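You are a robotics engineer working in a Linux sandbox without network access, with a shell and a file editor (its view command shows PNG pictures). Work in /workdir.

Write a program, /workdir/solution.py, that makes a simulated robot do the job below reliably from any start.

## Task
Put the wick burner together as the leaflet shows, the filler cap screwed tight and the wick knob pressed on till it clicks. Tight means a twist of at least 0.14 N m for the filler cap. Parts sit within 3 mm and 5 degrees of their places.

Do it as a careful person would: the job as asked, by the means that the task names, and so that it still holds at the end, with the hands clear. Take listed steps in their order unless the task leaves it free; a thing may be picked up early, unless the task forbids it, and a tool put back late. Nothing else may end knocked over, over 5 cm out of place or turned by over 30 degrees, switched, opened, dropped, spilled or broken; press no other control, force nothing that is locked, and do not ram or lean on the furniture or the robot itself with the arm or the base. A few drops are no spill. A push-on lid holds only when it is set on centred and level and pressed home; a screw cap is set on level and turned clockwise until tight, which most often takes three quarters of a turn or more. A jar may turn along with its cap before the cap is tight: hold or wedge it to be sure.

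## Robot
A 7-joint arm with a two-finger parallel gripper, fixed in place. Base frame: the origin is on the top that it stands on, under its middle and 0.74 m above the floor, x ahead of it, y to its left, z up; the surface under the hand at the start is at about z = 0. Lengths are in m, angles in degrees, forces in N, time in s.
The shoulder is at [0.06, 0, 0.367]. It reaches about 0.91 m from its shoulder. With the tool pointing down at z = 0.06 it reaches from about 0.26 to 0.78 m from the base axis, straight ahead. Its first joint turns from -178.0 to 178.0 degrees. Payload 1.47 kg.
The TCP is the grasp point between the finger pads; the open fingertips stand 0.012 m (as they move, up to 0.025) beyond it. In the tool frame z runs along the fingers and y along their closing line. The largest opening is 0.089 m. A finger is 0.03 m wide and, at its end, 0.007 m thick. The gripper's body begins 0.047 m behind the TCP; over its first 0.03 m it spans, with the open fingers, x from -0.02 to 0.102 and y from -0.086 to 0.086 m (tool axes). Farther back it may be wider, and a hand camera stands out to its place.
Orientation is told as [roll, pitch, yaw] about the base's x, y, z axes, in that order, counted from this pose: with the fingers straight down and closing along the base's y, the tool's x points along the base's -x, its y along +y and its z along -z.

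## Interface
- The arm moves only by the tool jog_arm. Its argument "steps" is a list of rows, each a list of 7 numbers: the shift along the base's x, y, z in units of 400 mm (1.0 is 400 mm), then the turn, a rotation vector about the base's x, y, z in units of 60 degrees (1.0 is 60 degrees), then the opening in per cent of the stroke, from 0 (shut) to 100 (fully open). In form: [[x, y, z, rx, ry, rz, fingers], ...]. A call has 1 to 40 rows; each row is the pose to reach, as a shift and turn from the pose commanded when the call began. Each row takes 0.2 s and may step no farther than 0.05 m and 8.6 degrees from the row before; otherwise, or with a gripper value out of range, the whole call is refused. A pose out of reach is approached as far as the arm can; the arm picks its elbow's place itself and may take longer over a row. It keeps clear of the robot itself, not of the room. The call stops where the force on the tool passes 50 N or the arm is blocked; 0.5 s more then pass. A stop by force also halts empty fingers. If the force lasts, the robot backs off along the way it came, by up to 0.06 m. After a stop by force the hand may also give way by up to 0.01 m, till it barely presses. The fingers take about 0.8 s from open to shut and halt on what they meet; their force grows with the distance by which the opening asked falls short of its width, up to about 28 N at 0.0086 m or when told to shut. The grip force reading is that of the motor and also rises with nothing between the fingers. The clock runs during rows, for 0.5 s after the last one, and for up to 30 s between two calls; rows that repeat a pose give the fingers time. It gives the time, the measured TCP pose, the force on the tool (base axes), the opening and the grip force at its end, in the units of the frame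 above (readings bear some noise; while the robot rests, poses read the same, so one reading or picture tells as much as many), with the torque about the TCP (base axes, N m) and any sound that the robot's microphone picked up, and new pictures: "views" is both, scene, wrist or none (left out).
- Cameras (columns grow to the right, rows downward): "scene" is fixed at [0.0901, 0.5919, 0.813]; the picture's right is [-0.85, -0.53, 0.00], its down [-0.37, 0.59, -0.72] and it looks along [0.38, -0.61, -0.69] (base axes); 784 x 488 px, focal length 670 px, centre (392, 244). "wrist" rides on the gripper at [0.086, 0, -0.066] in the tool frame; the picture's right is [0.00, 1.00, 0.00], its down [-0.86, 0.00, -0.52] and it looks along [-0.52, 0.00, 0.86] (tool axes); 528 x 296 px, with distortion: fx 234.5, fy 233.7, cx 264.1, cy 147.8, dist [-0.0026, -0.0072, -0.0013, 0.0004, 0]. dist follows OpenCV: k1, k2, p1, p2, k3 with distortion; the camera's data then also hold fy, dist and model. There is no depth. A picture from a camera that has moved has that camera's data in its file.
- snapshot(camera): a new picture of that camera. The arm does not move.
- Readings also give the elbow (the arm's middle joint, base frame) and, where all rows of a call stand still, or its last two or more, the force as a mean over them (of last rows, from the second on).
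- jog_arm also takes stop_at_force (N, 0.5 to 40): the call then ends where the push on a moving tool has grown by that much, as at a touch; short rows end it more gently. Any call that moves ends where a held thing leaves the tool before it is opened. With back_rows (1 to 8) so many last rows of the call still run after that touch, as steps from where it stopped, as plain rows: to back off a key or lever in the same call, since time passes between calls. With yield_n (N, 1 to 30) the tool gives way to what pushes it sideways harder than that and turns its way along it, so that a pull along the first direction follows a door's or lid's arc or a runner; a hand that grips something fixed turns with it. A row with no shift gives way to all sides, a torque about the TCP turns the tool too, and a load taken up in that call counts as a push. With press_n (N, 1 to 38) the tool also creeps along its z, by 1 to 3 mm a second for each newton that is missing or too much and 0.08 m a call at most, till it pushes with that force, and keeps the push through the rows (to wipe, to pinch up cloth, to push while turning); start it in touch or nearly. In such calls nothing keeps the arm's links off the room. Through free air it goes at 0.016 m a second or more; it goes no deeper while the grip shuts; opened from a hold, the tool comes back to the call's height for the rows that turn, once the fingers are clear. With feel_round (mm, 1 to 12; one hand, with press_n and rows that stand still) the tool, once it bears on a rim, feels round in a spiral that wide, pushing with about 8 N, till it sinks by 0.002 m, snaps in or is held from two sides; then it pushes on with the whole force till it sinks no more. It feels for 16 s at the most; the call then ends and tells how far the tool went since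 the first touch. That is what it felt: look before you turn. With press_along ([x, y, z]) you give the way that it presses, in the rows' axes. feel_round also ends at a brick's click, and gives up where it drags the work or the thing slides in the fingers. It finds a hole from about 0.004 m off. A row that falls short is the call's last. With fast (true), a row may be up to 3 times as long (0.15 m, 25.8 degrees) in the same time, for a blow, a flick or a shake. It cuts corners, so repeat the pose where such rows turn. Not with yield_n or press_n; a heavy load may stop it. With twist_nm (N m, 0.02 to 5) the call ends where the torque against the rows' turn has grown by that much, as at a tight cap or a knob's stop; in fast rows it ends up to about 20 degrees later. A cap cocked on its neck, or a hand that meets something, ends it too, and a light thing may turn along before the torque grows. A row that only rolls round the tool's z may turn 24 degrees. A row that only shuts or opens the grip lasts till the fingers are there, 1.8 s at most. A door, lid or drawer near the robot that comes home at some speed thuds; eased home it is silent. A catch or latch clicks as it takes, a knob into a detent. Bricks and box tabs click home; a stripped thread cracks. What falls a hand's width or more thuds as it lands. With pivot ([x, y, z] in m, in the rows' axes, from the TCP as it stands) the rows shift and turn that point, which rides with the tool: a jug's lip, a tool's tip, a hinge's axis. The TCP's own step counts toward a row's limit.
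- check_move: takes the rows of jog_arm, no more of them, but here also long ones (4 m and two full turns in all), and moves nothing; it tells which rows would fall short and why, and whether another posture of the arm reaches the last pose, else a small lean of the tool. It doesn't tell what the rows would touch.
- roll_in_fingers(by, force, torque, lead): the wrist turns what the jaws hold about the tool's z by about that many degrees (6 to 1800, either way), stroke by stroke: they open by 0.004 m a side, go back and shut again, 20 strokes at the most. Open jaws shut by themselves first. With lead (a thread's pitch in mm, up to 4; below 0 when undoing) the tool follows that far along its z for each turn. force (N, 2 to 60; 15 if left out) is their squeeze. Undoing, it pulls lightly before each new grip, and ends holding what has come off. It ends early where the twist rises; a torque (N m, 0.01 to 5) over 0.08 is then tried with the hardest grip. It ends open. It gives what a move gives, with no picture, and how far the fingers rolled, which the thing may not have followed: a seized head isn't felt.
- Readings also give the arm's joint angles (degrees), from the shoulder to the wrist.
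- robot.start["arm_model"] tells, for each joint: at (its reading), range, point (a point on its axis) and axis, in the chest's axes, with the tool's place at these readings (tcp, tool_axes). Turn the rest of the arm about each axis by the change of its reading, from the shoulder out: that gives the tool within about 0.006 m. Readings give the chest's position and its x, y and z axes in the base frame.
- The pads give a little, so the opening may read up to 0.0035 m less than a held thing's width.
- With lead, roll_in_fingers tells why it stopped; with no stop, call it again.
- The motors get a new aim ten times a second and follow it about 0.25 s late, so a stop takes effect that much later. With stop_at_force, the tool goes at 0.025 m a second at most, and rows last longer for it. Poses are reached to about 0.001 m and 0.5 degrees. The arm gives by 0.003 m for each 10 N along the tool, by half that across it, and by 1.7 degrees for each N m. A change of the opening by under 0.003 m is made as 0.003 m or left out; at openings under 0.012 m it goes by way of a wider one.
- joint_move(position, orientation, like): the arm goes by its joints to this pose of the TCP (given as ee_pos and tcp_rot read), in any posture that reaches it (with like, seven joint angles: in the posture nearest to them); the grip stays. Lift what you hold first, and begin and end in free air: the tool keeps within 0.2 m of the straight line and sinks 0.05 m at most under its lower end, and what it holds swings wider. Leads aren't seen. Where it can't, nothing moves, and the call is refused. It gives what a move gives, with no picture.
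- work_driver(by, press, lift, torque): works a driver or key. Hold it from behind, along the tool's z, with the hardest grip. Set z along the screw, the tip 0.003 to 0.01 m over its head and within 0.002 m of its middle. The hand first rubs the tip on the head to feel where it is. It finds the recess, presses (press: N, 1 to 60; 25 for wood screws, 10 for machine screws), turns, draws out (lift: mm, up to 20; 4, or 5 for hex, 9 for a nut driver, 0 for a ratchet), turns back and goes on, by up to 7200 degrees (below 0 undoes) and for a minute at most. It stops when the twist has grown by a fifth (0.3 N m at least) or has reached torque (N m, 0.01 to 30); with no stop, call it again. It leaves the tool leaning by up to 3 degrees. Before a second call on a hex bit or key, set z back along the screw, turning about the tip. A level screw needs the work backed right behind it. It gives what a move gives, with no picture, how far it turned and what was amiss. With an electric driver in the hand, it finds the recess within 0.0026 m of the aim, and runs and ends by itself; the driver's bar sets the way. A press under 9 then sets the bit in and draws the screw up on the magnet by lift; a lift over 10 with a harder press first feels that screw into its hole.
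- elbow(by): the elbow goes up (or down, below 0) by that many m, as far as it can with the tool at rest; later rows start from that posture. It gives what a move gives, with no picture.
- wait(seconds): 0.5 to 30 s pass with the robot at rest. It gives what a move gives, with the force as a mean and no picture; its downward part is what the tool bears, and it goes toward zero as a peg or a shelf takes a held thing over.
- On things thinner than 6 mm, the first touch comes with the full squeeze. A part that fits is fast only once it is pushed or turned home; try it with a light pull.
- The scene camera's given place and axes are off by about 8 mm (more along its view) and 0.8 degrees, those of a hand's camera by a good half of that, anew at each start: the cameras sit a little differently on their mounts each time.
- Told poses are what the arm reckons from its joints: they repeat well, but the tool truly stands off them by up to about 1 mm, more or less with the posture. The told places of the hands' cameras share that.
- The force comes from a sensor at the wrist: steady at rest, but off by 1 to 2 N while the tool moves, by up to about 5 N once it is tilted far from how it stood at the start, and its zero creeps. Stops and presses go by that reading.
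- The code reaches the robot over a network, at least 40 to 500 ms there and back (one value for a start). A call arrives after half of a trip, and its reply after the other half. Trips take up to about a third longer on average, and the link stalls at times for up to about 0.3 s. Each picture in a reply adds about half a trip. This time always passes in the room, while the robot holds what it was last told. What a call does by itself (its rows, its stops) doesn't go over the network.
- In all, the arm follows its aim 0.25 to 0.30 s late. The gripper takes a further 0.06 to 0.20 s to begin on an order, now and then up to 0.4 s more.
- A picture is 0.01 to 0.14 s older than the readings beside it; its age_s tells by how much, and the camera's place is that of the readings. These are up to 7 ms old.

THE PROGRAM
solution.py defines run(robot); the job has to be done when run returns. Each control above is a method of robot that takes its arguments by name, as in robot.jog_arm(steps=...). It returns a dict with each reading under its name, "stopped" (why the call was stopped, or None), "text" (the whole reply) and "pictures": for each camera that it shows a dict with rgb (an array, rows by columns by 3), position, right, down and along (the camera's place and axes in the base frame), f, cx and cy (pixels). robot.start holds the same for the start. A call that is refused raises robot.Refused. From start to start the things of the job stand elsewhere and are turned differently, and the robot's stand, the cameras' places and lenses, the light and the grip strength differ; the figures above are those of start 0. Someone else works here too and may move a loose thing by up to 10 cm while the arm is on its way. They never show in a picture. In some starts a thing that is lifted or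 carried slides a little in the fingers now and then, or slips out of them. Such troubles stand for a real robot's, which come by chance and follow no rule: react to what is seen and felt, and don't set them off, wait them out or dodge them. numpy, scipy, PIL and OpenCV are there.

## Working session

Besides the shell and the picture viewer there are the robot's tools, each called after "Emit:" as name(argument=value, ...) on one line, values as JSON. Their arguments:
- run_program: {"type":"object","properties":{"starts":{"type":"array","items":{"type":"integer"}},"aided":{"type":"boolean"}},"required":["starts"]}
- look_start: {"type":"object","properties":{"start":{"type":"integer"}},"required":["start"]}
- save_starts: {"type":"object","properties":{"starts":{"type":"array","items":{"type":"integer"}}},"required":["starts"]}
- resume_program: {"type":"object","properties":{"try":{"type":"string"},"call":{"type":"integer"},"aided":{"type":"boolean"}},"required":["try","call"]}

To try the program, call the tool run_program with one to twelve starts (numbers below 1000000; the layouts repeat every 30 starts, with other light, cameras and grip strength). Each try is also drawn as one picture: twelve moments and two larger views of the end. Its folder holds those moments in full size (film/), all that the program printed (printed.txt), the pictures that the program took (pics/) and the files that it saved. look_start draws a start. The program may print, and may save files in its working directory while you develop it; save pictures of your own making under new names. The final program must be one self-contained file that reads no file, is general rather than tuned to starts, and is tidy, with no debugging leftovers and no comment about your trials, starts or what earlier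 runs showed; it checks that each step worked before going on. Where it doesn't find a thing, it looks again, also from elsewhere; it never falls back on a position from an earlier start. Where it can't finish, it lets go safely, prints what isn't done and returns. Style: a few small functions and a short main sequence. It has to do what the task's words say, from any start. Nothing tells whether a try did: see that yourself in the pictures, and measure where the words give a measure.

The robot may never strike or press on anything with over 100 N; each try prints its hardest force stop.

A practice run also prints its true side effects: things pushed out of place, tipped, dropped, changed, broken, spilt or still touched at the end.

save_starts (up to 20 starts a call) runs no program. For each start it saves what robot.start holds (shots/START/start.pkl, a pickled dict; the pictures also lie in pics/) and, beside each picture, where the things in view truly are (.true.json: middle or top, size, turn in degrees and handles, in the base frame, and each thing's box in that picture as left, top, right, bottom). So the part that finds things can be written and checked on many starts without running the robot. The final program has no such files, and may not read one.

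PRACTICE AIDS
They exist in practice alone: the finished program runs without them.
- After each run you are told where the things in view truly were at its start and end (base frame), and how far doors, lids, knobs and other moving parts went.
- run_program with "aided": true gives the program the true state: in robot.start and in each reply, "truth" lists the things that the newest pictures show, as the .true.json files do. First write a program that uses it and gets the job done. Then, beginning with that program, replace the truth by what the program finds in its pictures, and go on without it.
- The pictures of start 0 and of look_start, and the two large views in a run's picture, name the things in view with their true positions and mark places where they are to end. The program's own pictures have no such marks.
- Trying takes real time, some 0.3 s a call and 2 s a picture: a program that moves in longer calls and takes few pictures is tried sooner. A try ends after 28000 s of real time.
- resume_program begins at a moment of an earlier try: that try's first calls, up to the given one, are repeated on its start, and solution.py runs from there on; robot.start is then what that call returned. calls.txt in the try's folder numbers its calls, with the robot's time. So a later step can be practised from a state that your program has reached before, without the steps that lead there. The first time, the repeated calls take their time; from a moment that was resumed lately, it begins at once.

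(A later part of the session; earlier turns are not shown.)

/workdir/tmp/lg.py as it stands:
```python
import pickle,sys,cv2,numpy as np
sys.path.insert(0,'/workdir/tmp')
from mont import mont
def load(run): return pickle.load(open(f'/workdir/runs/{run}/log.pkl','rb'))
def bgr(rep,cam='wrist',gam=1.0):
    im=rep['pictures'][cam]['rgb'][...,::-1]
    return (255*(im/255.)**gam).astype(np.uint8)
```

Emit:
run_program(starts=[192,193,194,195,196,197,198,199,200,201,202,203])

```text
start 192: the program ran to its end; ended at 1353 s after 703 calls; force stops 0; side effects: none; picture: runs/046_start192/film.png
truly, at the start (base frame, m): stove tank middle [0.532, -0.161, 0.086], turned 136.0 degrees; stove wick middle [0.436, -0.017, 0.025], turned 132.0 degrees; stove wick middle [0.412, 0.01, 0.025], turned 132.0 degrees; stove wick middle [0.388, 0.036, 0.025], turned 132.0 degrees; stove wick middle [0.409, -0.041, 0.025], turned 132.0 degrees; stove wick middle [0.385, -0.015, 0.025], turned 132.0 degrees; stove wick middle [0.361, 0.012, 0.025], turned 132.0 degrees; narrow burner sleeve middle [0.673, -0.255, 0.036], turned 130.0 degrees; flame spreader middle [0.754, -0.196, 0.012], turned 116.0 degrees; wide burner sleeve middle [0.575, -0.373, 0.039], turned 130.0 degrees; wind shield middle [0.275, -0.104, 0.049], turned 128.0 degrees; pan support middle [0.656, -0.566, 0.013], turned 120.0 degrees; filler cap middle [0.681, -0.343, 0.009], turned 117.0 degrees; wick knob middle [0.498, 0.077, 0.011], turned 140.0 degrees; wick holder middle [0.398, -0.002, 0.011], turned 132.0 degrees
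truly, at the end (base frame, m): stove tank middle [0.532, -0.162, 0.086], turned 136.0 degrees; stove wick middle [0.524, -0.194, 0.081], turned 171.0 degrees; stove wick middle [0.501, -0.171, 0.081], turned 31.0 degrees; stove wick middle [0.509, -0.139, 0.081], turned 39.0 degrees; narrow burner sleeve middle [0.533, -0.162, 0.094], turned 86.0 degrees; flame spreader middle [0.534, -0.163, 0.135], turned 102.0 degrees; wide burner sleeve middle [0.531, -0.162, 0.097], turned 163.0 degrees; wind shield middle [0.533, -0.162, 0.101], turned 130.0 degrees; pan support middle [0.531, -0.156, 0.173], turned 16.0 degrees; filler cap middle [0.449, -0.141, 0.062], turned 70.0 degrees; wick knob middle [0.592, -0.1, 0.069], turned 168.0 degrees; wick holder middle [0.398, -0.003, 0.011], turned 132.0 degrees; leaflet middle [0.252, -0.406, 0.133], turned 137.0 degrees
filler cap: the filler cap has slipped away
wide sleeve: the wide sleeve has slipped away
pan support: the fingers do not get round it
pan support: it does not meet its seat

start 193: the program ran to its end; ended at 1011 s after 535 calls; force stops 0; side effects: none; picture: runs/046_start193/film.png
truly, at the start (base frame, m): stove tank middle [0.456, 0.26, 0.086], turned 179.0 degrees; stove wick middle [0.273, 0.35, 0.025], turned 169.0 degrees; stove wick middle [0.237, 0.357, 0.025], turned 169.0 degrees; stove wick middle [0.202, 0.364, 0.025], turned 169.0 degrees; stove wick middle [0.265, 0.314, 0.025], turned 169.0 degrees; stove wick middle [0.23, 0.321, 0.025], turned 169.0 degrees; stove wick middle [0.195, 0.328, 0.025], turned 169.0 degrees; narrow burner sleeve middle [0.573, 0.433, 0.036], turned -156.0 degrees; flame spreader middle [0.715, 0.399, 0.012], turned 148.0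 degrees; wide burner sleeve middle [0.648, 0.25, 0.039], turned -173.0 degrees; wind shield middle [0.243, 0.166, 0.049], turned -167.0 degrees; pan support middle [0.732, 0.088, 0.013], turned -170.0 degrees; filler cap middle [0.738, 0.273, 0.009], turned 168.0 degrees; wick knob middle [0.233, 0.443, 0.011], turned 162.0 degrees; leaflet middle [0.394, -0.066, 0.133], turned 178.0 degrees; wick holder middle [0.234, 0.339, 0.011], turned 169.0 degrees
truly, at the end (base frame, m): stove tank middle [0.456, 0.26, 0.086], turned 179.0 degrees; stove wick middle [0.474, 0.288, 0.081], turned 147.0 degrees; stove wick middle [0.489, 0.259, 0.081], turned -152.0 degrees; stove wick middle [0.424, 0.26, 0.081], turned 77.0 degrees; stove wick middle [0.441, 0.289, 0.081], turned 117.0 degrees; narrow burner sleeve middle [0.456, 0.261, 0.094], turned -106.0 degrees; flame spreader middle [0.456, 0.26, 0.135], turned -63.0 degrees; wide burner sleeve middle [0.456, 0.26, 0.097], turned -163.0 degrees; wind shield middle [0.457, 0.26, 0.101], turned -168.0 degrees; pan support middle [0.456, 0.254, 0.173], turned 179.0 degrees; filler cap middle [0.381, 0.219, 0.062], turned -22.0 degrees; wick knob middle [0.458, 0.346, 0.069], turned 172.0 degrees; wick holder middle [0.234, 0.339, 0.011], turned 169.0 degrees; leaflet middle [0.394, -0.066, 0.133], turned 178.0 degrees

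start 194: the program ran to its end; ended at 1004 s after 555 calls; force stops 0; side effects: none; picture: runs/046_start194/film.png
truly, at the start (base frame, m): stove tank middle [0.503, -0.087, 0.086], turned 177.0 degrees; stove wick middle [0.341, 0.103, 0.025], turned 176.0 degrees; stove wick middle [0.305, 0.106, 0.025], turned 176.0 degrees; stove wick middle [0.269, 0.108, 0.025], turned 176.0 degrees; stove wick middle [0.339, 0.067, 0.025], turned 176.0 degrees; stove wick middle [0.303, 0.07, 0.025], turned 176.0 degrees; stove wick middle [0.267, 0.072, 0.025], turned 176.0 degrees; narrow burner sleeve middle [0.696, 0.002, 0.036], turned 166.0 degrees; flame spreader middle [0.669, 0.098, 0.012], turned -179.0 degrees; wide burner sleeve middle [0.685, -0.113, 0.039], turned 179.0 degrees; wind shield middle [0.25, -0.122, 0.049], turned 164.0 degrees; pan support middle [0.859, -0.194, 0.013], turned 155.0 degrees; filler cap middle [0.775, 0.064, 0.009], turned 166.0 degrees; wick knob middle [0.26, -0.006, 0.011], turned -156.0 degrees; wick holder middle [0.304, 0.088, 0.011], turned 176.0 degrees; leaflet middle [0.475, -0.366, 0.133], turned 171.0 degrees
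truly, at the end (base frame, m): stove tank middle [0.504, -0.088, 0.086], turned 178.0 degrees; stove wick middle [0.489, -0.059, 0.081], turned 153.0 degrees; stove wick middle [0.519, -0.117, 0.081], turned -178.0 degrees; stove wick middle [0.537, -0.09, 0.081], turned 14.0 degrees; stove wick middle [0.522, -0.061, 0.081], turned 14.0 degrees; narrow burner sleeve middle [0.504, -0.088, 0.094], turned 134.0 degrees; flame spreader middle [0.504, -0.088, 0.135], turned 161.0 degrees; wide burner sleeve middle [0.503, -0.088, 0.097], turned 160.0 degrees; wind shield middle [0.504, -0.088, 0.101], turned -176.0 degrees; pan support middle [0.503, -0.094, 0.173], turned 177.0 degrees; wick knob middle [0.507, -0.002, 0.069], turned 164.0 degrees; wick holder middle [0.304, 0.088, 0.011], turned 176.0 degrees; leaflet middle [0.475, -0.366, 0.133], turned 171.0 degrees
filler cap: the grip missed

start 195: the program ran to its end; ended at 1201 s after 643 calls; force stops 0; side effects: none; picture: runs/046_start195/film.png
truly, at the start (base frame, m): stove tank middle [0.516, -0.029, 0.086], turned -179.0 degrees; stove wick middle [0.318, 0.085, 0.025], turned -179.0 degrees; stove wick middle [0.282, 0.084, 0.025], turned -179.0 degrees; stove wick middle [0.246, 0.083, 0.025], turned -179.0 degrees; stove wick middle [0.318, 0.049, 0.025], turned -179.0 degrees; stove wick middle [0.282, 0.048, 0.025], turned -179.0 degrees; stove wick middle [0.246, 0.047, 0.025], turned -179.0 degrees; narrow burner sleeve middle [0.665, -0.025, 0.036], turned -179.0 degrees; flame spreader middle [0.709, 0.087, 0.012], turned -169.0 degrees; wide burner sleeve middle [0.691, -0.132, 0.039], turned 179.0 degrees; wind shield middle [0.256, -0.156, 0.049],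 turned 163.0 degrees; pan support middle [0.853, -0.18, 0.013], turned -169.0 degrees; filler cap middle [0.828, 0.066, 0.009], turned 172.0 degrees; wick knob middle [0.157, 0.028, 0.011], turned -160.0 degrees; wick holder middle [0.282, 0.066, 0.011], turned -179.0 degrees
truly, at the end (base frame, m): stove tank middle [0.516, -0.028, 0.086], turned -180.0 degrees; stove wick middle [0.533, 0.001, 0.081], turned -157.0 degrees; stove wick middle [0.549, -0.028, 0.081], turned 14.0 degrees; stove wick middle [0.533, -0.056, 0.081], turned 173.0 degrees; stove wick middle [0.5, 0.0, 0.081], turned 161.0 degrees; narrow burner sleeve middle [0.516, -0.028, 0.094], turned 165.0 degrees; flame spreader middle [0.516, -0.028, 0.135], turned 180.0 degrees; wide burner sleeve middle [0.516, -0.027, 0.097], turned -169.0 degrees; wind shield middle [0.515, -0.027, 0.101], turned -166.0 degrees; pan support middle [0.516, -0.034, 0.173], turned -180.0 degrees; filler cap middle [0.442, -0.072, 0.062], turned 51.0 degrees; wick knob middle [0.515, 0.058, 0.069], turned 5.0 degrees; wick holder middle [0.282, 0.066, 0.011], turned -179.0 degrees
filler cap: the filler cap has slipped away

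start 196: the program ran to its end; ended at 1247 s after 667 calls; force stops 0; side effects: none; picture: runs/046_start196/film.png
truly, at the start (base frame, m): stove tank middle [0.501, -0.061, 0.086], turned 177.0 degrees; stove wick middle [0.346, 0.043, 0.025], turned 157.0 degrees; stove wick middle [0.313, 0.057, 0.025], turned 157.0 degrees; stove wick middle [0.28, 0.071, 0.025], turned 157.0 degrees; stove wick middle [0.332, 0.01, 0.025], turned 157.0 degrees; stove wick middle [0.299, 0.024, 0.025], turned 157.0 degrees; stove wick middle [0.266, 0.038, 0.025], turned 157.0 degrees; narrow burner sleeve middle [0.661, 0.01, 0.036], turned -172.0 degrees; flame spreader middle [0.755, 0.087, 0.012], turned -159.0 degrees; wide burner sleeve middle [0.684, -0.09, 0.039], turned 176.0 degrees; wind shield middle [0.267, -0.186, 0.049], turned 172.0 degrees; pan support middle [0.751, -0.258, 0.013], turned 169.0 degrees; filler cap middle [0.889, -0.027, 0.009], turned 171.0 degrees; wick knob middle [0.272, -0.069, 0.011], turned -158.0 degrees; leaflet middle [0.395, -0.408, 0.133], turned 180.0 degrees; wick holder middle [0.306, 0.041, 0.011], turned 157.0 degrees
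truly, at the end (base frame, m): stove tank middle [0.501, -0.063, 0.086], turned 178.0 degrees; stove wick middle [0.484, -0.09, 0.081], turned -167.0 degrees; stove wick middle [0.517, -0.092, 0.081], turned 164.0 degrees; stove wick middle [0.534, -0.064, 0.081], turned 16.0 degrees; stove wick middle [0.519, -0.035, 0.081], turned -5.0 degrees; narrow burner sleeve middle [0.502, -0.063, 0.094], turned -169.0 degrees; flame spreader middle [0.502, -0.064, 0.135], turned -179.0 degrees; wide burner sleeve middle [0.501, -0.061, 0.097], turned 160.0 degrees; wind shield middle [0.501, -0.063, 0.101], turned -71.0 degrees; pan support middle [0.502, -0.069, 0.173], turned 178.0 degrees; filler cap middle [0.425, -0.103, 0.062], turned 28.0 degrees; wick knob middle [0.504, 0.023, 0.069], turned 162.0 degrees; wick holder middle [0.306, 0.041, 0.011], turned 157.0 degrees; leaflet middle [0.395, -0.408, 0.133], turned 180.0 degrees
wind shield: it does not meet its seat
wind shield: the wind shield has slipped away

start 197: the program ran to its end; ended at 1166 s after 620 calls; force stops 0; side effects: none; picture: runs/046_start197/film.png
truly, at the start (base frame, m): stove tank middle [0.494, -0.041, 0.086], turned 177.0 degrees; stove wick middle [0.336, 0.069, 0.025], turned -175.0 degrees; stove wick middle [0.3, 0.066, 0.025], turned -175.0 degrees; stove wick middle [0.264, 0.063, 0.025], turned -175.0 degrees; stove wick middle [0.339, 0.033, 0.025], turned -175.0 degrees; stove wick middle [0.303, 0.03, 0.025], turned -175.0 degrees; stove wick middle [0.267, 0.027, 0.025], turned -175.0 degrees; narrow burner sleeve middle [0.668, -0.024, 0.036], turned 168.0 degrees; flame spreader middle [0.722, 0.081, 0.012], turned 174.0 degrees; wide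 burner sleeve middle [0.67, -0.126, 0.039], turned -177.0 degrees; wind shield middle [0.265, -0.136, 0.049], turned 158.0 degrees; pan support middle [0.88, -0.158, 0.013], turned -149.0 degrees; filler cap middle [0.792, 0.033, 0.009], turned 153.0 degrees; wick knob middle [0.149, -0.036, 0.011], turned -177.0 degrees; wick holder middle [0.301, 0.048, 0.011], turned -175.0 degrees
truly, at the end (base frame, m): stove tank middle [0.493, -0.041, 0.086], turned 176.0 degrees; stove wick middle [0.511, -0.014, 0.081], turned -40.0 degrees; stove wick middle [0.526, -0.043, 0.081], turned 31.0 degrees; stove wick middle [0.508, -0.071, 0.081], turned 178.0 degrees; stove wick middle [0.475, -0.068, 0.081], turned 122.0 degrees; narrow burner sleeve middle [0.494, -0.041, 0.094], turned 136.0 degrees; flame spreader middle [0.493, -0.04, 0.135], turned 63.0 degrees; wide burner sleeve middle [0.493, -0.04, 0.097], turned 163.0 degrees; wind shield middle [0.493, -0.04, 0.101], turned 139.0 degrees; pan support middle [0.493, -0.047, 0.173], turned 176.0 degrees; filler cap middle [0.416, -0.079, 0.062], turned -15.0 degrees; wick knob middle [0.499, 0.045, 0.069], turned -39.0 degrees; wick holder middle [0.301, 0.048, 0.011], turned -175.0 degrees; leaflet middle [0.438, -0.402, 0.133], turned -171.0 degrees

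start 198: the program ran to its end; ended at 1138 s after 629 calls; force stops 0; side effects: none; picture: runs/046_start198/film.png
truly, at the start (base frame, m): stove tank middle [0.503, -0.095, 0.086], turned -180.0 degrees; stove wick middle [0.318, 0.054, 0.025], turned -165.0 degrees; stove wick middle [0.284, 0.045, 0.025], turned -165.0 degrees; stove wick middle [0.249, 0.036, 0.025], turned -165.0 degrees; stove wick middle [0.328, 0.019, 0.025], turned -165.0 degrees; stove wick middle [0.293, 0.01, 0.025], turned -165.0 degrees; stove wick middle [0.258, 0.001, 0.025], turned -165.0 degrees; narrow burner sleeve middle [0.677, 0.016, 0.036], turned 167.0 degrees; flame spreader middle [0.792, -0.065, 0.012], turned -162.0 degrees; wide burner sleeve middle [0.681, -0.081, 0.039], turned 178.0 degrees; wind shield middle [0.282, -0.117, 0.049], turned -177.0 degrees; pan support middle [0.786, -0.257, 0.013], turned -172.0 degrees; filler cap middle [0.828, 0.009, 0.009], turned -146.0 degrees; leaflet middle [0.271, -0.335, 0.133], turned -175.0 degrees; wick holder middle [0.288, 0.027, 0.011], turned -165.0 degrees
truly, at the end (base frame, m): stove tank middle [0.503, -0.096, 0.086], turned -179.0 degrees; stove wick middle [0.519, -0.068, 0.081], turned 28.0 degrees; stove wick middle [0.536, -0.096, 0.081], turned 39.0 degrees; stove wick middle [0.52, -0.125, 0.081], turned -164.0 degrees; stove wick middle [0.486, -0.068, 0.081], turned 136.0 degrees; narrow burner sleeve middle [0.503, -0.097, 0.094], turned 77.0 degrees; flame spreader middle [0.503, -0.097, 0.135], turned -162.0 degrees; wide burner sleeve middle [0.502, -0.097, 0.097], turned 159.0 degrees; wind shield middle [0.504, -0.097, 0.101], turned -155.0 degrees; pan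 support middle [0.503, -0.103, 0.173], turned -180.0 degrees; wick knob middle [0.502, -0.01, 0.069], turned 66.0 degrees; wick holder middle [0.288, 0.027, 0.011], turned -165.0 degrees

start 199: the program ran to its end; ended at 1288 s after 581 calls; force stops 0; side effects: none; picture: runs/046_start199/film.png
truly, at the start (base frame, m): stove tank middle [0.501, -0.05, 0.086], turned -174.0 degrees; stove wick middle [0.335, 0.004, 0.025], turned 163.0 degrees; stove wick middle [0.301, 0.015, 0.025], turned 163.0 degrees; stove wick middle [0.266, 0.025, 0.025], turned 163.0 degrees; stove wick middle [0.325, -0.03, 0.025], turned 163.0 degrees; stove wick middle [0.291, -0.02, 0.025], turned 163.0 degrees; stove wick middle [0.256, -0.01, 0.025], turned 163.0 degrees; narrow burner sleeve middle [0.681, 0.038, 0.036], turned -176.0 degrees; flame spreader middle [0.763, 0.046, 0.012], turned 159.0 degrees; wide burner sleeve middle [0.707, -0.097, 0.039], turned -174.0 degrees; wind shield middle [0.277, -0.164, 0.049], turned -179.0 degrees; pan support middle [0.81, -0.248, 0.013], turned -179.0 degrees; filler cap middle [0.87, -0.106, 0.009], turned -174.0 degrees; wick knob middle [0.186, 0.034, 0.011], turned -171.0 degrees; wick holder middle [0.296, -0.003, 0.011], turned 163.0 degrees
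truly, at the end (base frame, m): stove tank middle [0.5, -0.05, 0.086], turned -174.0 degrees; stove wick middle [0.481, -0.023, 0.081], turned 101.0 degrees; stove wick middle [0.52, -0.077, 0.081], turned -150.0 degrees; stove wick middle [0.533, -0.046, 0.081], turned 41.0 degrees; stove wick middle [0.513, -0.02, 0.081], turned 30.0 degrees; narrow burner sleeve middle [0.501, -0.05, 0.094], turned 150.0 degrees; flame spreader middle [0.502, -0.05, 0.135], turned 145.0 degrees; wide burner sleeve middle [0.501, -0.049, 0.097], turned -174.0 degrees; wind shield middle [0.499, -0.05, 0.101], turned 121.0 degrees; pan support middle [0.501, -0.057, 0.173], turned -174.0 degrees; wick knob middle [0.491, 0.036, 0.069], turned 150.0 degrees; wick holder middle [0.296, -0.003, 0.011], turned 163.0 degrees

start 200: the program ran to its end; ended at 1095 s after 583 calls; force stops 0; side effects: none; picture: runs/046_start200/film.png
truly, at the start (base frame, m): stove tank middle [0.502, -0.063, 0.086], turned -175.0 degrees; stove wick middle [0.332, 0.03, 0.025], turned 160.0 degrees; stove wick middle [0.298, 0.043, 0.025], turned 160.0 degrees; stove wick middle [0.264, 0.055, 0.025], turned 160.0 degrees; stove wick middle [0.32, -0.004, 0.025], turned 160.0 degrees; stove wick middle [0.286, 0.009, 0.025], turned 160.0 degrees; stove wick middle [0.252, 0.021, 0.025], turned 160.0 degrees; narrow burner sleeve middle [0.67, 0.073, 0.036], turned -178.0 degrees; flame spreader middle [0.765, 0.078, 0.012], turned -158.0 degrees; wide burner sleeve middle [0.696, -0.131, 0.039], turned 162.0 degrees; wind shield middle [0.291, -0.12, 0.049], turned 168.0 degrees; pan support middle [0.877, -0.164, 0.013], turned 159.0 degrees; filler cap middle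 [0.85, 0.019, 0.009], turned 161.0 degrees; wick knob middle [0.159, 0.021, 0.011], turned 157.0 degrees; wick holder middle [0.292, 0.026, 0.011], turned 160.0 degrees
truly, at the end (base frame, m): stove tank middle [0.502, -0.063, 0.086], turned -175.0 degrees; stove wick middle [0.484, -0.035, 0.081], turned 165.0 degrees; stove wick middle [0.521, -0.09, 0.081], turned 166.0 degrees; stove wick middle [0.535, -0.061, 0.081], turned 17.0 degrees; stove wick middle [0.516, -0.033, 0.081], turned 5.0 degrees; narrow burner sleeve middle [0.502, -0.062, 0.094], turned 151.0 degrees; flame spreader middle [0.503, -0.063, 0.135], turned -168.0 degrees; wide burner sleeve middle [0.501, -0.062, 0.097], turned 154.0 degrees; wind shield middle [0.501, -0.063, 0.101], turned 168.0 degrees; pan support middle [0.503, -0.069, 0.173], turned -176.0 degrees; wick knob middle [0.495, 0.023, 0.069], turned 16.0 degrees; wick holder middle [0.292, 0.026, 0.011], turned 160.0 degrees

start 201: the program ran to its end; ended at 1252 s after 660 calls; force stops 0; side effects: none; picture: runs/046_start201/film.png
truly, at the start (base frame, m): stove tank middle [0.513, -0.089, 0.086], turned -178.0 degrees; stove wick middle [0.371, 0.114, 0.025], turned 180.0 degrees; stove wick middle [0.335, 0.114, 0.025], turned 180.0 degrees; stove wick middle [0.299, 0.115, 0.025], turned 180.0 degrees; stove wick middle [0.37, 0.078, 0.025], turned 180.0 degrees; stove wick middle [0.334, 0.078, 0.025], turned 180.0 degrees; stove wick middle [0.298, 0.079, 0.025], turned 180.0 degrees; narrow burner sleeve middle [0.573, 0.088, 0.036], turned -161.0 degrees; flame spreader middle [0.77, 0.053, 0.012], turned -156.0 degrees; wide burner sleeve middle [0.691, -0.109, 0.039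], turned -168.0 degrees; wind shield middle [0.269, -0.103, 0.049], turned 180.0 degrees; pan support middle [0.865, -0.204, 0.013], turned 169.0 degrees; filler cap middle [0.869, 0.02, 0.009], turned -149.0 degrees; wick knob middle [0.202, 0.007, 0.011], turned 161.0 degrees; leaflet middle [0.368, -0.361, 0.133], turned -179.0 degrees
truly, at the end (base frame, m): stove tank middle [0.512, -0.089, 0.086], turned -178.0 degrees; stove wick middle [0.48, -0.089, 0.081], turned 158.0 degrees; stove wick middle [0.497, -0.117, 0.081], turned 61.0 degrees; stove wick middle [0.53, -0.116, 0.081], turned -170.0 degrees; stove wick middle [0.546, -0.087, 0.081], turned 11.0 degrees; stove wick middle [0.529, -0.06, 0.081], turned 13.0 degrees; narrow burner sleeve middle [0.513, -0.088, 0.094], turned -29.0 degrees; flame spreader middle [0.513, -0.088, 0.135], turned -167.0 degrees; wide burner sleeve middle [0.513, -0.089, 0.097], turned -168.0 degrees; wind shield middle [0.513, -0.088, 0.101], turned -160.0 degrees; pan support middle [0.513, -0.095, 0.173], turned -178.0 degrees; filler cap middle [0.439, -0.134, 0.062], turned 99.0 degrees; wick knob middle [0.51, -0.003, 0.069], turned 0.0 degrees; leaflet middle [0.368, -0.361, 0.133], turned -179.0 degrees; wick holder middle [0.335, 0.096, 0.011], turned 180.0 degrees
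narrow sleeve: it does not meet its seat
pan support: the pan support has slipped away

start 202: the program ran to its end; ended at 1094 s after 622 calls; force stops 0; side effects: none; picture: runs/046_start202/film.png
truly, at the start (base frame, m): stove tank middle [0.375, 0.323, 0.086], turned -135.0 degrees; stove wick middle [0.179, 0.264, 0.025], turned -101.0 degrees; stove wick middle [0.172, 0.228, 0.025], turned -101.0 degrees; stove wick middle [0.165, 0.193, 0.025], turned -101.0 degrees; stove wick middle [0.214, 0.257, 0.025], turned -101.0 degrees; stove wick middle [0.207, 0.222, 0.025], turned -101.0 degrees; stove wick middle [0.2, 0.186, 0.025], turned -101.0 degrees; narrow burner sleeve middle [0.496, 0.457, 0.036], turned -156.0 degrees; flame spreader middle [0.607, 0.41, 0.012], turned -148.0 degrees; wide burner sleeve middle [0.582, 0.276, 0.039], turned -140.0 degrees; wind shield middle [0.282, 0.093, 0.049], turned -150.0 degrees; pan support middle [0.762, 0.446, 0.013], turned -141.0 degrees; filler cap middle [0.477, 0.573, 0.009], turned -156.0 degrees; wick knob middle [0.173, 0.024, 0.011], turned -174.0 degrees; wick holder middle [0.189, 0.225, 0.011], turned -101.0 degrees; leaflet middle [0.544, -0.054, 0.133], turned -138.0 degrees
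truly, at the end (base frame, m): stove tank middle [0.375, 0.323, 0.086], turned -135.0 degrees; stove wick middle [0.366, 0.355, 0.081], turned 91.0 degrees; stove wick middle [0.407, 0.315, 0.081], turned -86.0 degrees; stove wick middle [0.351, 0.299, 0.081], turned -135.0 degrees; stove wick middle [0.343, 0.331, 0.081], turned -131.0 degrees; narrow burner sleeve middle [0.375, 0.323, 0.094], turned 174.0 degrees; flame spreader middle [0.375, 0.324, 0.135], turned -139.0 degrees; wide burner sleeve middle [0.376, 0.323, 0.097], turned -151.0 degrees; wind shield middle [0.374, 0.323, 0.101], turned -134.0 degrees; pan support middle [0.379, 0.319, 0.173], turned -135.0 degrees; wick knob middle [0.314, 0.384, 0.069], turned 146.0 degrees; wick holder middle [0.189, 0.225, 0.011], turned -101.0 degrees

start 203: the program ran to its end; ended at 1538 s after 754 calls; force stops 0; side effects: ws filler on the floor; picture: runs/046_start203/film.png
truly, at the start (base frame, m): stove tank middle [0.506, -0.071, 0.086], turned -177.0 degrees; stove wick middle [0.35, 0.009, 0.025], turned 174.0 degrees; stove wick middle [0.314, 0.013, 0.025], turned 174.0 degrees; stove wick middle [0.279, 0.017, 0.025], turned 174.0 degrees; stove wick middle [0.346, -0.027, 0.025], turned 174.0 degrees; stove wick middle [0.31, -0.023, 0.025], turned 174.0 degrees; stove wick middle [0.275, -0.019, 0.025], turned 174.0 degrees; narrow burner sleeve middle [0.659, 0.006, 0.036], turned 177.0 degrees; flame spreader middle [0.76, 0.011, 0.012], turned 166.0 degrees; wide burner sleeve middle [0.689, -0.106, 0.039], turned -180.0 degrees; wind shield middle [0.303, -0.153, 0.049], turned -169.0 degrees; pan support middle [0.847, -0.204, 0.013], turned -166.0 degrees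; filler cap middle [0.785, 0.092, 0.009], turned -149.0 degrees; wick knob middle [0.17, 0.028, 0.011], turned -171.0 degrees; leaflet middle [0.358, -0.384, 0.133], turned -178.0 degrees
truly, at the end (base frame, m): stove tank middle [0.506, -0.071, 0.086], turned -177.0 degrees; stove wick middle [0.489, -0.043, 0.081], turned 37.0 degrees; stove wick middle [0.473, -0.073, 0.081], turned 155.0 degrees; stove wick middle [0.491, -0.1, 0.081], turned -85.0 degrees; stove wick middle [0.525, -0.098, 0.081], turned 177.0 degrees; stove wick middle [0.539, -0.069, 0.081], turned 18.0 degrees; stove wick middle [0.52, -0.041, 0.081], turned 22.0 degrees; narrow burner sleeve middle [0.659, 0.006, 0.036], turned 177.0 degrees; flame spreader middle [0.76, 0.011, 0.012], turned 166.0 degrees; wide burner sleeve middle [0.689, -0.106, 0.039], turned -180.0 degrees; wind shield middle [0.303, -0.153, 0.049], turned -169.0 degrees; pan support middle [0.847, -0.204, 0.013], turned -166.0 degrees; filler cap middle [-0.1, 1.232, -0.725], turned -131.0 degrees; wick knob middle [0.17, 0.028, 0.011], turned -171.0 degrees; wick holder middle [0.312, -0.005, 0.011], turned 174.0 degrees
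wick 1: the wick 1 has slipped away
filler cap: the filler cap has slipped away
filler cap: the filler cap is not to be seen
filler cap: the filler cap is not to be seen
filler cap: the filler cap is not to be seen
filler cap: it is out of reach
filler cap: the filler cap is not to be seen
filler cap: the filler cap is not to be seen
filler cap: the filler cap is not to be seen
Not done: filler cap, wick knob, narrow sleeve, wide sleeve, flame spreader, wind shield, pan support (the filler cap could not be fitted)
```

View /workdir/runs/046_start203/film.png

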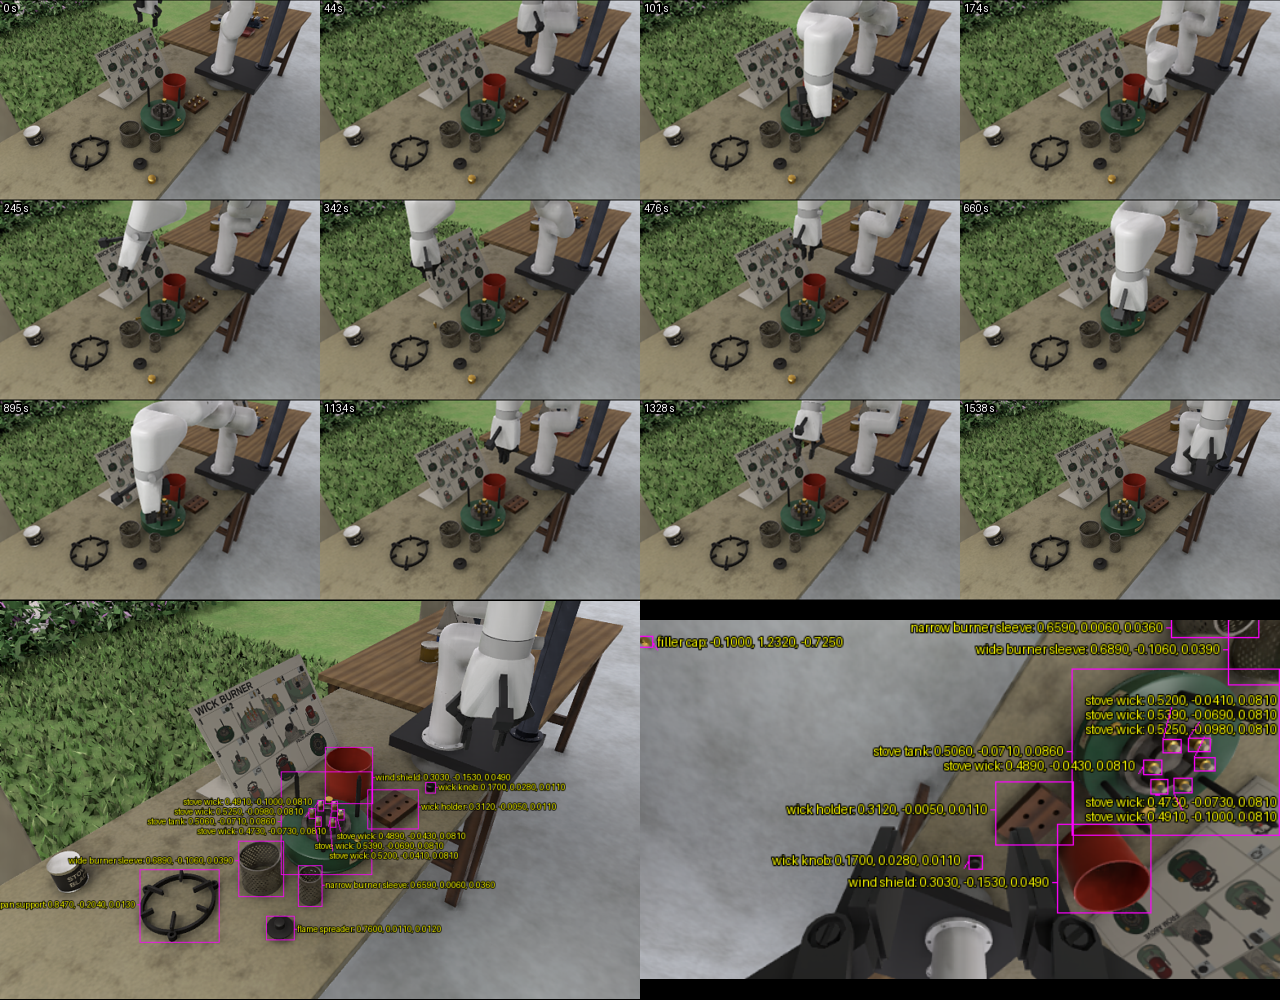

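```bash
cd /workdir; ls runs/046_start203; head -c 1500 runs/046_start203/moves.txt; echo; grep -n "left the tool\|thud" runs/046_start203/*.txt | cut -c1-400; cat tmp/un.py; ls runs/046_start203/pics | wc -l
```

```text
calls.txt
film
film.png
pics
printed.txt
solution.py

# usage: un.py run first last -> montage of an unaided run's wrist pictures (picture numbers)
import cv2,numpy as np,glob,sys
run=sys.argv[1]; fs=sorted(glob.glob(f'/workdir/runs/{run}/pics/*_wrist.png'))
if len(sys.argv)==3: fs=[f for f in fs if str(int(f[-13:-10])) in sys.argv[2].split(',')]
else: fs=[f for f in fs if int(sys.argv[2])<=int(f[-13:-10])<=int(sys.argv[3])]
n=3 if len(fs)<=9 else 4 if len(fs)<=20 else 5
ims=[]
for f in fs:
    im=cv2.imread(f); im=np.uint8(255*(im/255)**.8); im=cv2.resize(im,None,fx=3/n,fy=3/n,interpolation=cv2.INTER_AREA); cv2.putText(im,f[-13:-10],(3,14),0,.5,(0,255,255),1); ims.append(im)
while len(ims)%n: ims.append(ims[0]*0)
cv2.imwrite('/workdir/tmp/a.png',np.vstack([np.hstack(ims[k:k+n]) for k in range(0,len(ims),n)]))
344head: cannot open 'runs/046_start203/moves.txt' for reading: No such file or directory
```

```bash
cd /workdir && awk '/snapshot/{n++; if ($2>480 && $2<680) print n, $0}' runs/046_start203/calls.txt; awk '$2>540 && $2<640' runs/046_start203/calls.txt | tr '\n' ';'; ls runs/046_start203/pics | head -5
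```

```text
51 228 480.4 s snapshot
52 231 484.9 s snapshot
53 240 499.0 s snapshot
54 243 503.2 s snapshot
55 251 519.0 s snapshot
56 255 524.5 s snapshot
57 258 528.9 s snapshot
58 267 542.8 s snapshot
59 271 550.5 s snapshot
60 279 566.7 s snapshot
61 284 575.6 s snapshot
62 287 579.6 s snapshot
63 296 594.0 s snapshot
64 300 600.8 s snapshot
65 308 617.0 s snapshot
66 314 629.4 s snapshot
67 318 638.2 s snapshot
68 331 659.8 s snapshot
69 334 664.4 s snapshot
70 337 671.5 s snapshot
71 340 677.3 s snapshot
265 541.7 s jog_arm;266 542.7 s jog_arm;267 542.8 s snapshot;268 543.3 s check_move;269 547.6 s jog_arm;270 550.4 s jog_arm;271 550.5 s snapshot;272 552.3 s jog_arm;273 555.0 s jog_arm;274 560.9 s jog_arm;275 562.5 s jog_arm;276 563.9 s jog_arm;277 565.4 s jog_arm;278 566.6 s jog_arm;279 566.7 s snapshot;280 571.1 s jog_arm;281 573.1 s jog_arm;282 573.3 s check_move;283 575.5 s jog_arm;284 575.6 s snapshot;285 576.7 s check_move;286 579.6 s jog_arm;287 579.6 s snapshot;288 580.7 s jog_arm;289 583.4 s jog_arm;290 585.0 s jog_arm;291 586.4 s jog_arm;292 587.7 s jog_arm;293 587.8 s check_move;294 592.0 s jog_arm;295 593.9 s jog_arm;296 594.0 s snapshot;297 594.5 s check_move;298 598.7 s jog_arm;299 600.7 s jog_arm;300 600.8 s snapshot;301 602.9 s jog_arm;302 605.5 s jog_arm;303 611.4 s jog_arm;304 612.4 s jog_arm;305 614.1 s jog_arm;306 615.6 s jog_arm;307 616.9 s jog_arm;308 617.0 s snapshot;309 621.4 s jog_arm;310 623.4 s jog_arm;311 623.6 s check_move;312 627.9 s jog_arm;313 629.4 s jog_arm;314 629.4 s snapshot;315 631.5 s check_move;316 635.8 s jog_arm;317 638.2 s jog_arm;318 638.2 s snapshot;319 639.3 s jog_arm;000_scene.json
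000_scene.png
000_wrist.json
000_wrist.png
005_wrist.json
```

```bash
cd /workdir && awk '$2>620 && $2<690' runs/046_start203/calls.txt | tr '\n' ';'; python tmp/un.py 046_start203 310 345; ls runs/046_start203/pics | sed -n '125,150p' | tr '\n' ' '; python - <<'EOF'
import json,glob
for f in sorted(glob.glob('/workdir/runs/046_start203/pics/3[0-4]*_wrist.json')):
    d=json.load(open(f)); print(f[-14:], {k:d[k] for k in d if k in('position','along')})
EOF
```

```text
309 621.4 s jog_arm;310 623.4 s jog_arm;311 623.6 s check_move;312 627.9 s jog_arm;313 629.4 s jog_arm;314 629.4 s snapshot;315 631.5 s check_move;316 635.8 s jog_arm;317 638.2 s jog_arm;318 638.2 s snapshot;319 639.3 s jog_arm;320 642.2 s jog_arm;321 643.8 s jog_arm;322 645.3 s jog_arm;323 646.5 s jog_arm;324 646.6 s check_move;325 649.2 s jog_arm;326 650.6 s jog_arm;327 654.1 s jog_arm;328 655.6 s joint_move;329 655.7 s check_move;330 659.8 s jog_arm;331 659.8 s snapshot;332 661.5 s check_move;333 664.3 s jog_arm;334 664.4 s snapshot;335 670.4 s jog_arm;336 671.4 s jog_arm;337 671.5 s snapshot;338 675.8 s jog_arm;339 677.2 s jog_arm;340 677.3 s snapshot;341 681.4 s jog_arm;342 681.5 s snapshot;343 685.6 s jog_arm;344 685.6 s snapshot;345 689.8 s jog_arm;346 689.8 s snapshot;325_wrist.json 325_wrist.png 328_wrist.json 328_wrist.png 338_wrist.json 338_wrist.png 342_wrist.json 342_wrist.png 350_wrist.json 350_wrist.png 357_wrist.json 357_wrist.png 361_wrist.json 361_wrist.png 375_wrist.json 375_wrist.png 378_wrist.json 378_wrist.png 381_wrist.json 381_wrist.png 384_wrist.json 384_wrist.png 386_wrist.json 386_wrist.png 388_wrist.json 388_wrist.png 307_wrist.json {'position': [0.6358, 0.1165, 0.4063], 'along': [-0.4791, -0.1805, -0.859]}
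311_wrist.json {'position': [0.4502, -0.1278, 0.2611], 'along': [0.5994, 0.401, -0.6928]}
320_wrist.json {'position': [0.4511, -0.1268, 0.2383], 'along': [0.6044, 0.4004, -0.6888]}
325_wrist.json {'position': [0.4787, -0.0318, 0.3623], 'along': [-0.5152, 0.0792, -0.8534]}
328_wrist.json {'position': [0.3761, -0.0195, 0.1734], 'along': [-0.7199, 0.0034, -0.6941]}
338_wrist.json {'position': [0.571, -0.2908, 0.4059], 'along': [-0.403, 0.3258, -0.8553]}
342_wrist.json {'position': [0.4326, -0.1005, 0.2615], 'along': [0.6048, 0.3976, -0.69]}
```

View /workdir/tmp/a.png

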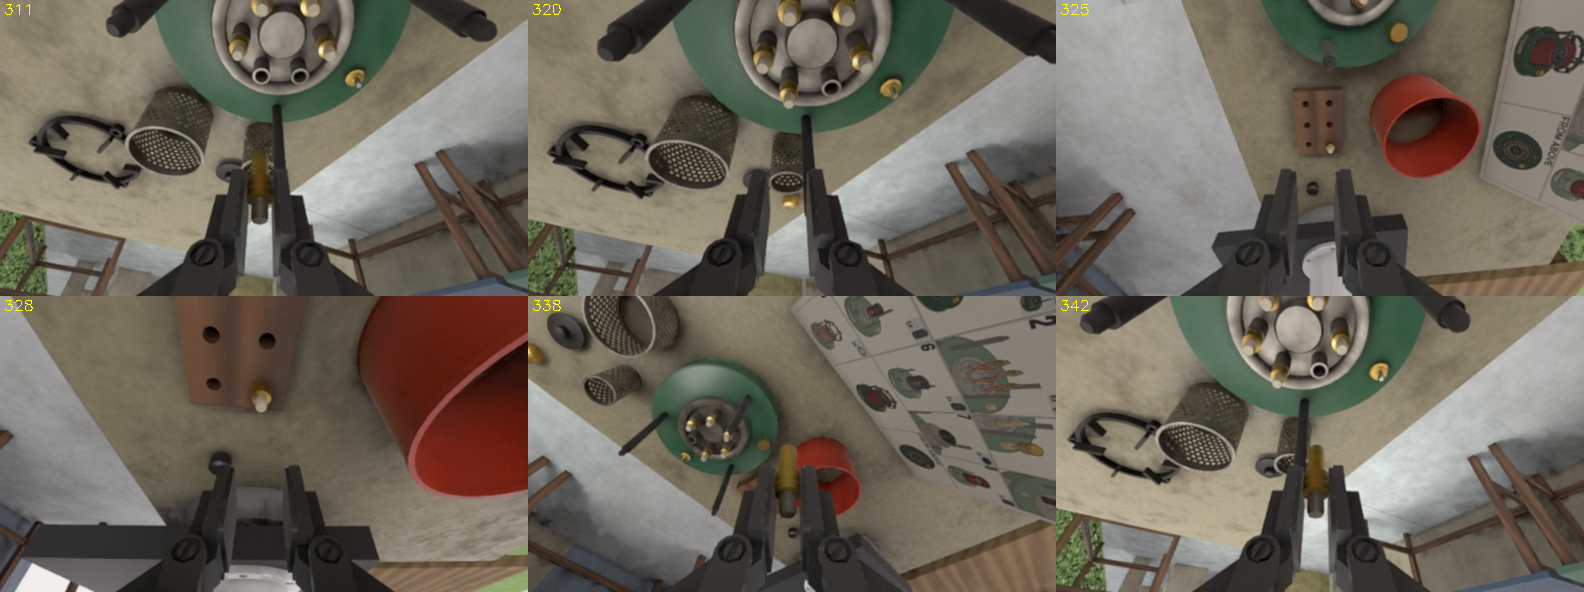

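```bash
cd /workdir && python tmp/un.py 046_start203 355 385; python - <<'EOF'
import json,glob
for f in sorted(glob.glob('/workdir/runs/046_start203/pics/3[5-8]*_wrist.json')):
    d=json.load(open(f)); print(f[-14:], {k:d[k] for k in d if k in('position','along')})
EOF
cat tmp/sl2.py | head -50; python tmp/sl2.py 33 44 2>&1 | tail -60
```

```text
350_wrist.json {'position': [0.4327, -0.0984, 0.2403], 'along': [0.6046, 0.399, -0.6893]}
357_wrist.json {'position': [0.6515, 0.1995, 0.3628], 'along': [0.3961, -0.3274, -0.8578]}
361_wrist.json {'position': [0.8583, 0.0961, 0.188], 'along': [-0.3922, -0.0151, -0.9198]}
375_wrist.json {'position': [0.8009, 0.1468, 0.3624], 'along': [-0.4825, -0.1858, -0.856]}
378_wrist.json {'position': [0.7756, -0.0212, 0.363], 'along': [-0.3996, 0.3289, -0.8557]}
381_wrist.json {'position': [0.3375, -0.1466, 0.4308], 'along': [-0.2024, 0.3361, -0.9198]}
384_wrist.json {'position': [0.2666, 0.0986, 0.4304], 'along': [0.0051, -0.3923, -0.9198]}
386_wrist.json {'position': [0.5426, -0.0595, 0.4499], 'along': [-0.1786, -0.0517, -0.9826]}
388_wrist.json {'position': [0.7013, -0.1249, 0.4465], 'along': [0.0051, 0.0063, -1.0]}
import glob,re,sys,pickle,numpy as np
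sys.path.insert(0,'tmp')
from lg import load
TRUE={'narrow sleeve':'narrow burner sleeve','wide sleeve':'wide burner sleeve'}
for d in sorted(sum([glob.glob('runs/0%s_*'%k) for k in sys.argv[1:]],[])):
    M=[l for l in open(d+'/moves.txt') if 'left the tool' in l]
    if not M: continue
    N=open(d+'/notes.txt').read().split('\n'); L=[r for t,r in load(d[5:]) if isinstance(r,dict) and 'call' in r]
    for m in M:
        n=int(m.split()[0][1:]); pos=eval(re.search(r'\[[^]]*\]',m).group())
        name=[re.search(r't\d+ (.*) look',l).group(1) for l in N if ' look ' in l and int(l.split()[0][1:])<n][-1]
        tn=TRUE.get(name,'stove wick' if name[-1].isdigit() else name)
        nxt=[int(l.split()[0][1:]) for l in N if ' gap ' in l and int(l.split()[0][1:])>n][:1] or [9999]
        T=[t for r in L if n<r['call']<nxt[0] for t in r.get('truth') or [] if t['name']==tn and (tn!='stove wick' or t['tilt']>20)]
        t=T[-1] if T else None
        print(d[5:8],d[14:],name,'at',np.round(pos,2),'->',t and (np.round(t['centre'],2),t['tilt'],'moved %.2f'%np.hypot(*(np.array(t['centre'][:2])-pos[:2]))))
033 147 wind shield at [ 0.25 -0.1   0.19] -> (array([ 0.21, -0.11,  0.05]), 0, 'moved 0.04')
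033 151 pan support at [ 0.77 -0.14  0.06] -> (array([ 0.73, -0.2 ,  0.01]), 0, 'moved 0.07')
033 153 flame spreader at [0.69 0.01 0.34] -> (array([ 0.67, -0.36,  0.01]), 0, 'moved 0.37')
033 153 flame spreader at [ 0.64 -0.09  0.34] -> (array([ 0.75, -0.27,  0.01]), 0, 'moved 0.21')
044 183 filler cap at [ 0.75 -0.03  0.26] -> (array([ 0.76, -0.03,  0.01]), 0, 'moved 0.02')
044 186 wind shield at [ 0.16 -0.34  0.18] -> (array([ 0.13, -0.32,  0.05]), 0, 'moved 0.03')
```

View /workdir/tmp/a.png

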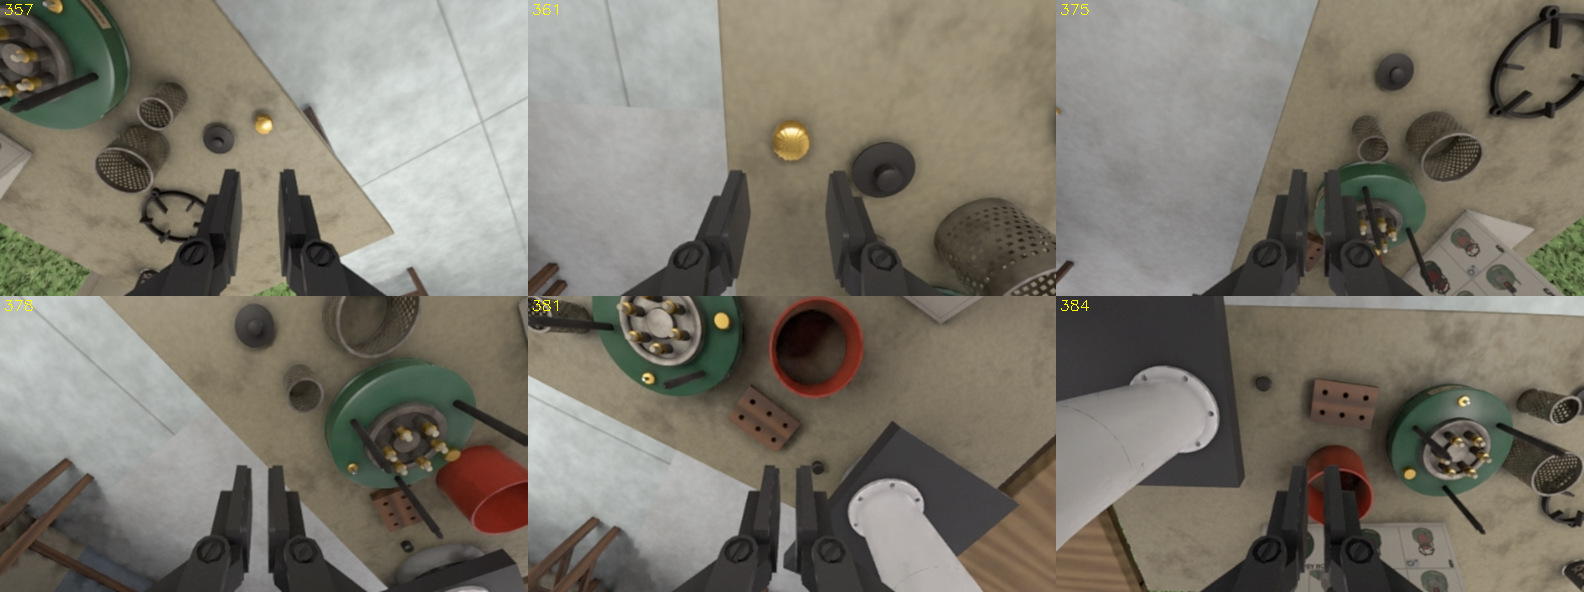

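```bash
cd /workdir && cat > tmp/endchk.py <<'EOF'
# usage: endchk.py RUN start:x,y,yaw ...  -> for each try, a view of the six wicks and the last clear view of the cap
import cv2,numpy as np,glob,sys,json
def cam(f):
    d=json.load(open(f.replace('.png','.json'))); return d,np.array(d['position']),np.array([d[k] for k in('right','down','along')]).T
def proj(d,e,A,p):
    s=(p-e)@A; return np.array([d['f']*s[0]/s[2]+d['cx'],d.get('fy',d['f'])*s[1]/s[2]+d['cy']]),s[2]
def crop(f,px,h):
    im=cv2.imread(f); im=np.uint8(255*(im/255)**.75); im=cv2.getRectSubPix(im,(2*h,2*h),tuple(map(float,px))); return cv2.resize(im,(260,260),interpolation=cv2.INTER_CUBIC)
tiles=[]
for a in sys.argv[2:]:
    s,v=a.split(':'); x,y,yaw=map(float,v.split(','))
    fs=sorted(glob.glob(f'runs/{sys.argv[1]}_start{s}/pics/*_wrist.png'),key=lambda f:int(f.split('/')[-1].split('_')[0]))
    c=np.array([x,y,0]); u=np.array([np.cos(np.radians(yaw+30)),np.sin(np.radians(yaw+30)),0]); cap=c+0.086*u+[0,0,.065]
    C=[(f,*cam(f)) for f in fs]
    ok=[(f,proj(d,e,A,cap)) for f,d,e,A in C if (e-cap)@u>-0.02 and np.linalg.norm(e-cap)<0.42]
    ok=[(f,p,z) for f,(p,z) in ok if z>0 and 30<p[0]<500 and 20<p[1]<165]
    f,p,z=ok[-1]; t1=crop(f,p,int(234*0.045/z)); cv2.putText(t1,f"{s} cap {f.split('/')[-1][:-10]}/{fs[-1].split('/')[-1][:-10]}",(3,16),0,.55,(0,255,255),1)
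    top=c+[0,0,.085]
    ok=[(f,proj(d,e,A,top)) for f,d,e,A in C if np.linalg.norm((e-top)[:2])<0.17 and np.linalg.norm(e-top)<0.3]
    ok=[(f,p,z) for f,(p,z) in ok if z>0 and 60<p[0]<470 and 40<p[1]<150]
    def brass(f,p,z):
        im=crop(f,p,int(234*0.06/z)).astype(float); m=(im[...,2]>1.5*im[...,0]+10)&(im[...,1]>1.25*im[...,0])&(im[...,2]>im[...,1]); yy,xx=np.mgrid[:260,:260]
        r=np.hypot(xx-130,yy-130); an=np.arctan2(yy-130,xx-130); return (m&(r<105)&(r>40)).sum()
    f,p,z=max(ok,key=lambda o:brass(*o)); t0=crop(f,p,int(234*0.06/z)); cv2.putText(t0,f"{s} wicks {f.split('/')[-1][:-10]}",(3,16),0,.55,(0,255,255),1)
    tiles+=[t0,t1]
while len(tiles)%6: tiles.append(tiles[0]*0)
cv2.imwrite('tmp/a.png',np.vstack([np.hstack(tiles[k:k+6]) for k in range(0,len(tiles),6)]))
EOF
python tmp/endchk.py 046 192:0.532,-0.162,136 193:0.456,0.26,179 194:0.504,-0.088,178 195:0.516,-0.028,180 196:0.501,-0.063,178 197:0.493,-0.041,176 198:0.503,-0.096,-179 199:0.5,-0.05,-174 200:0.502,-0.063,-175 201:0.512,-0.089,-178 202:0.375,0.323,-135
```

```text
(no output)
```

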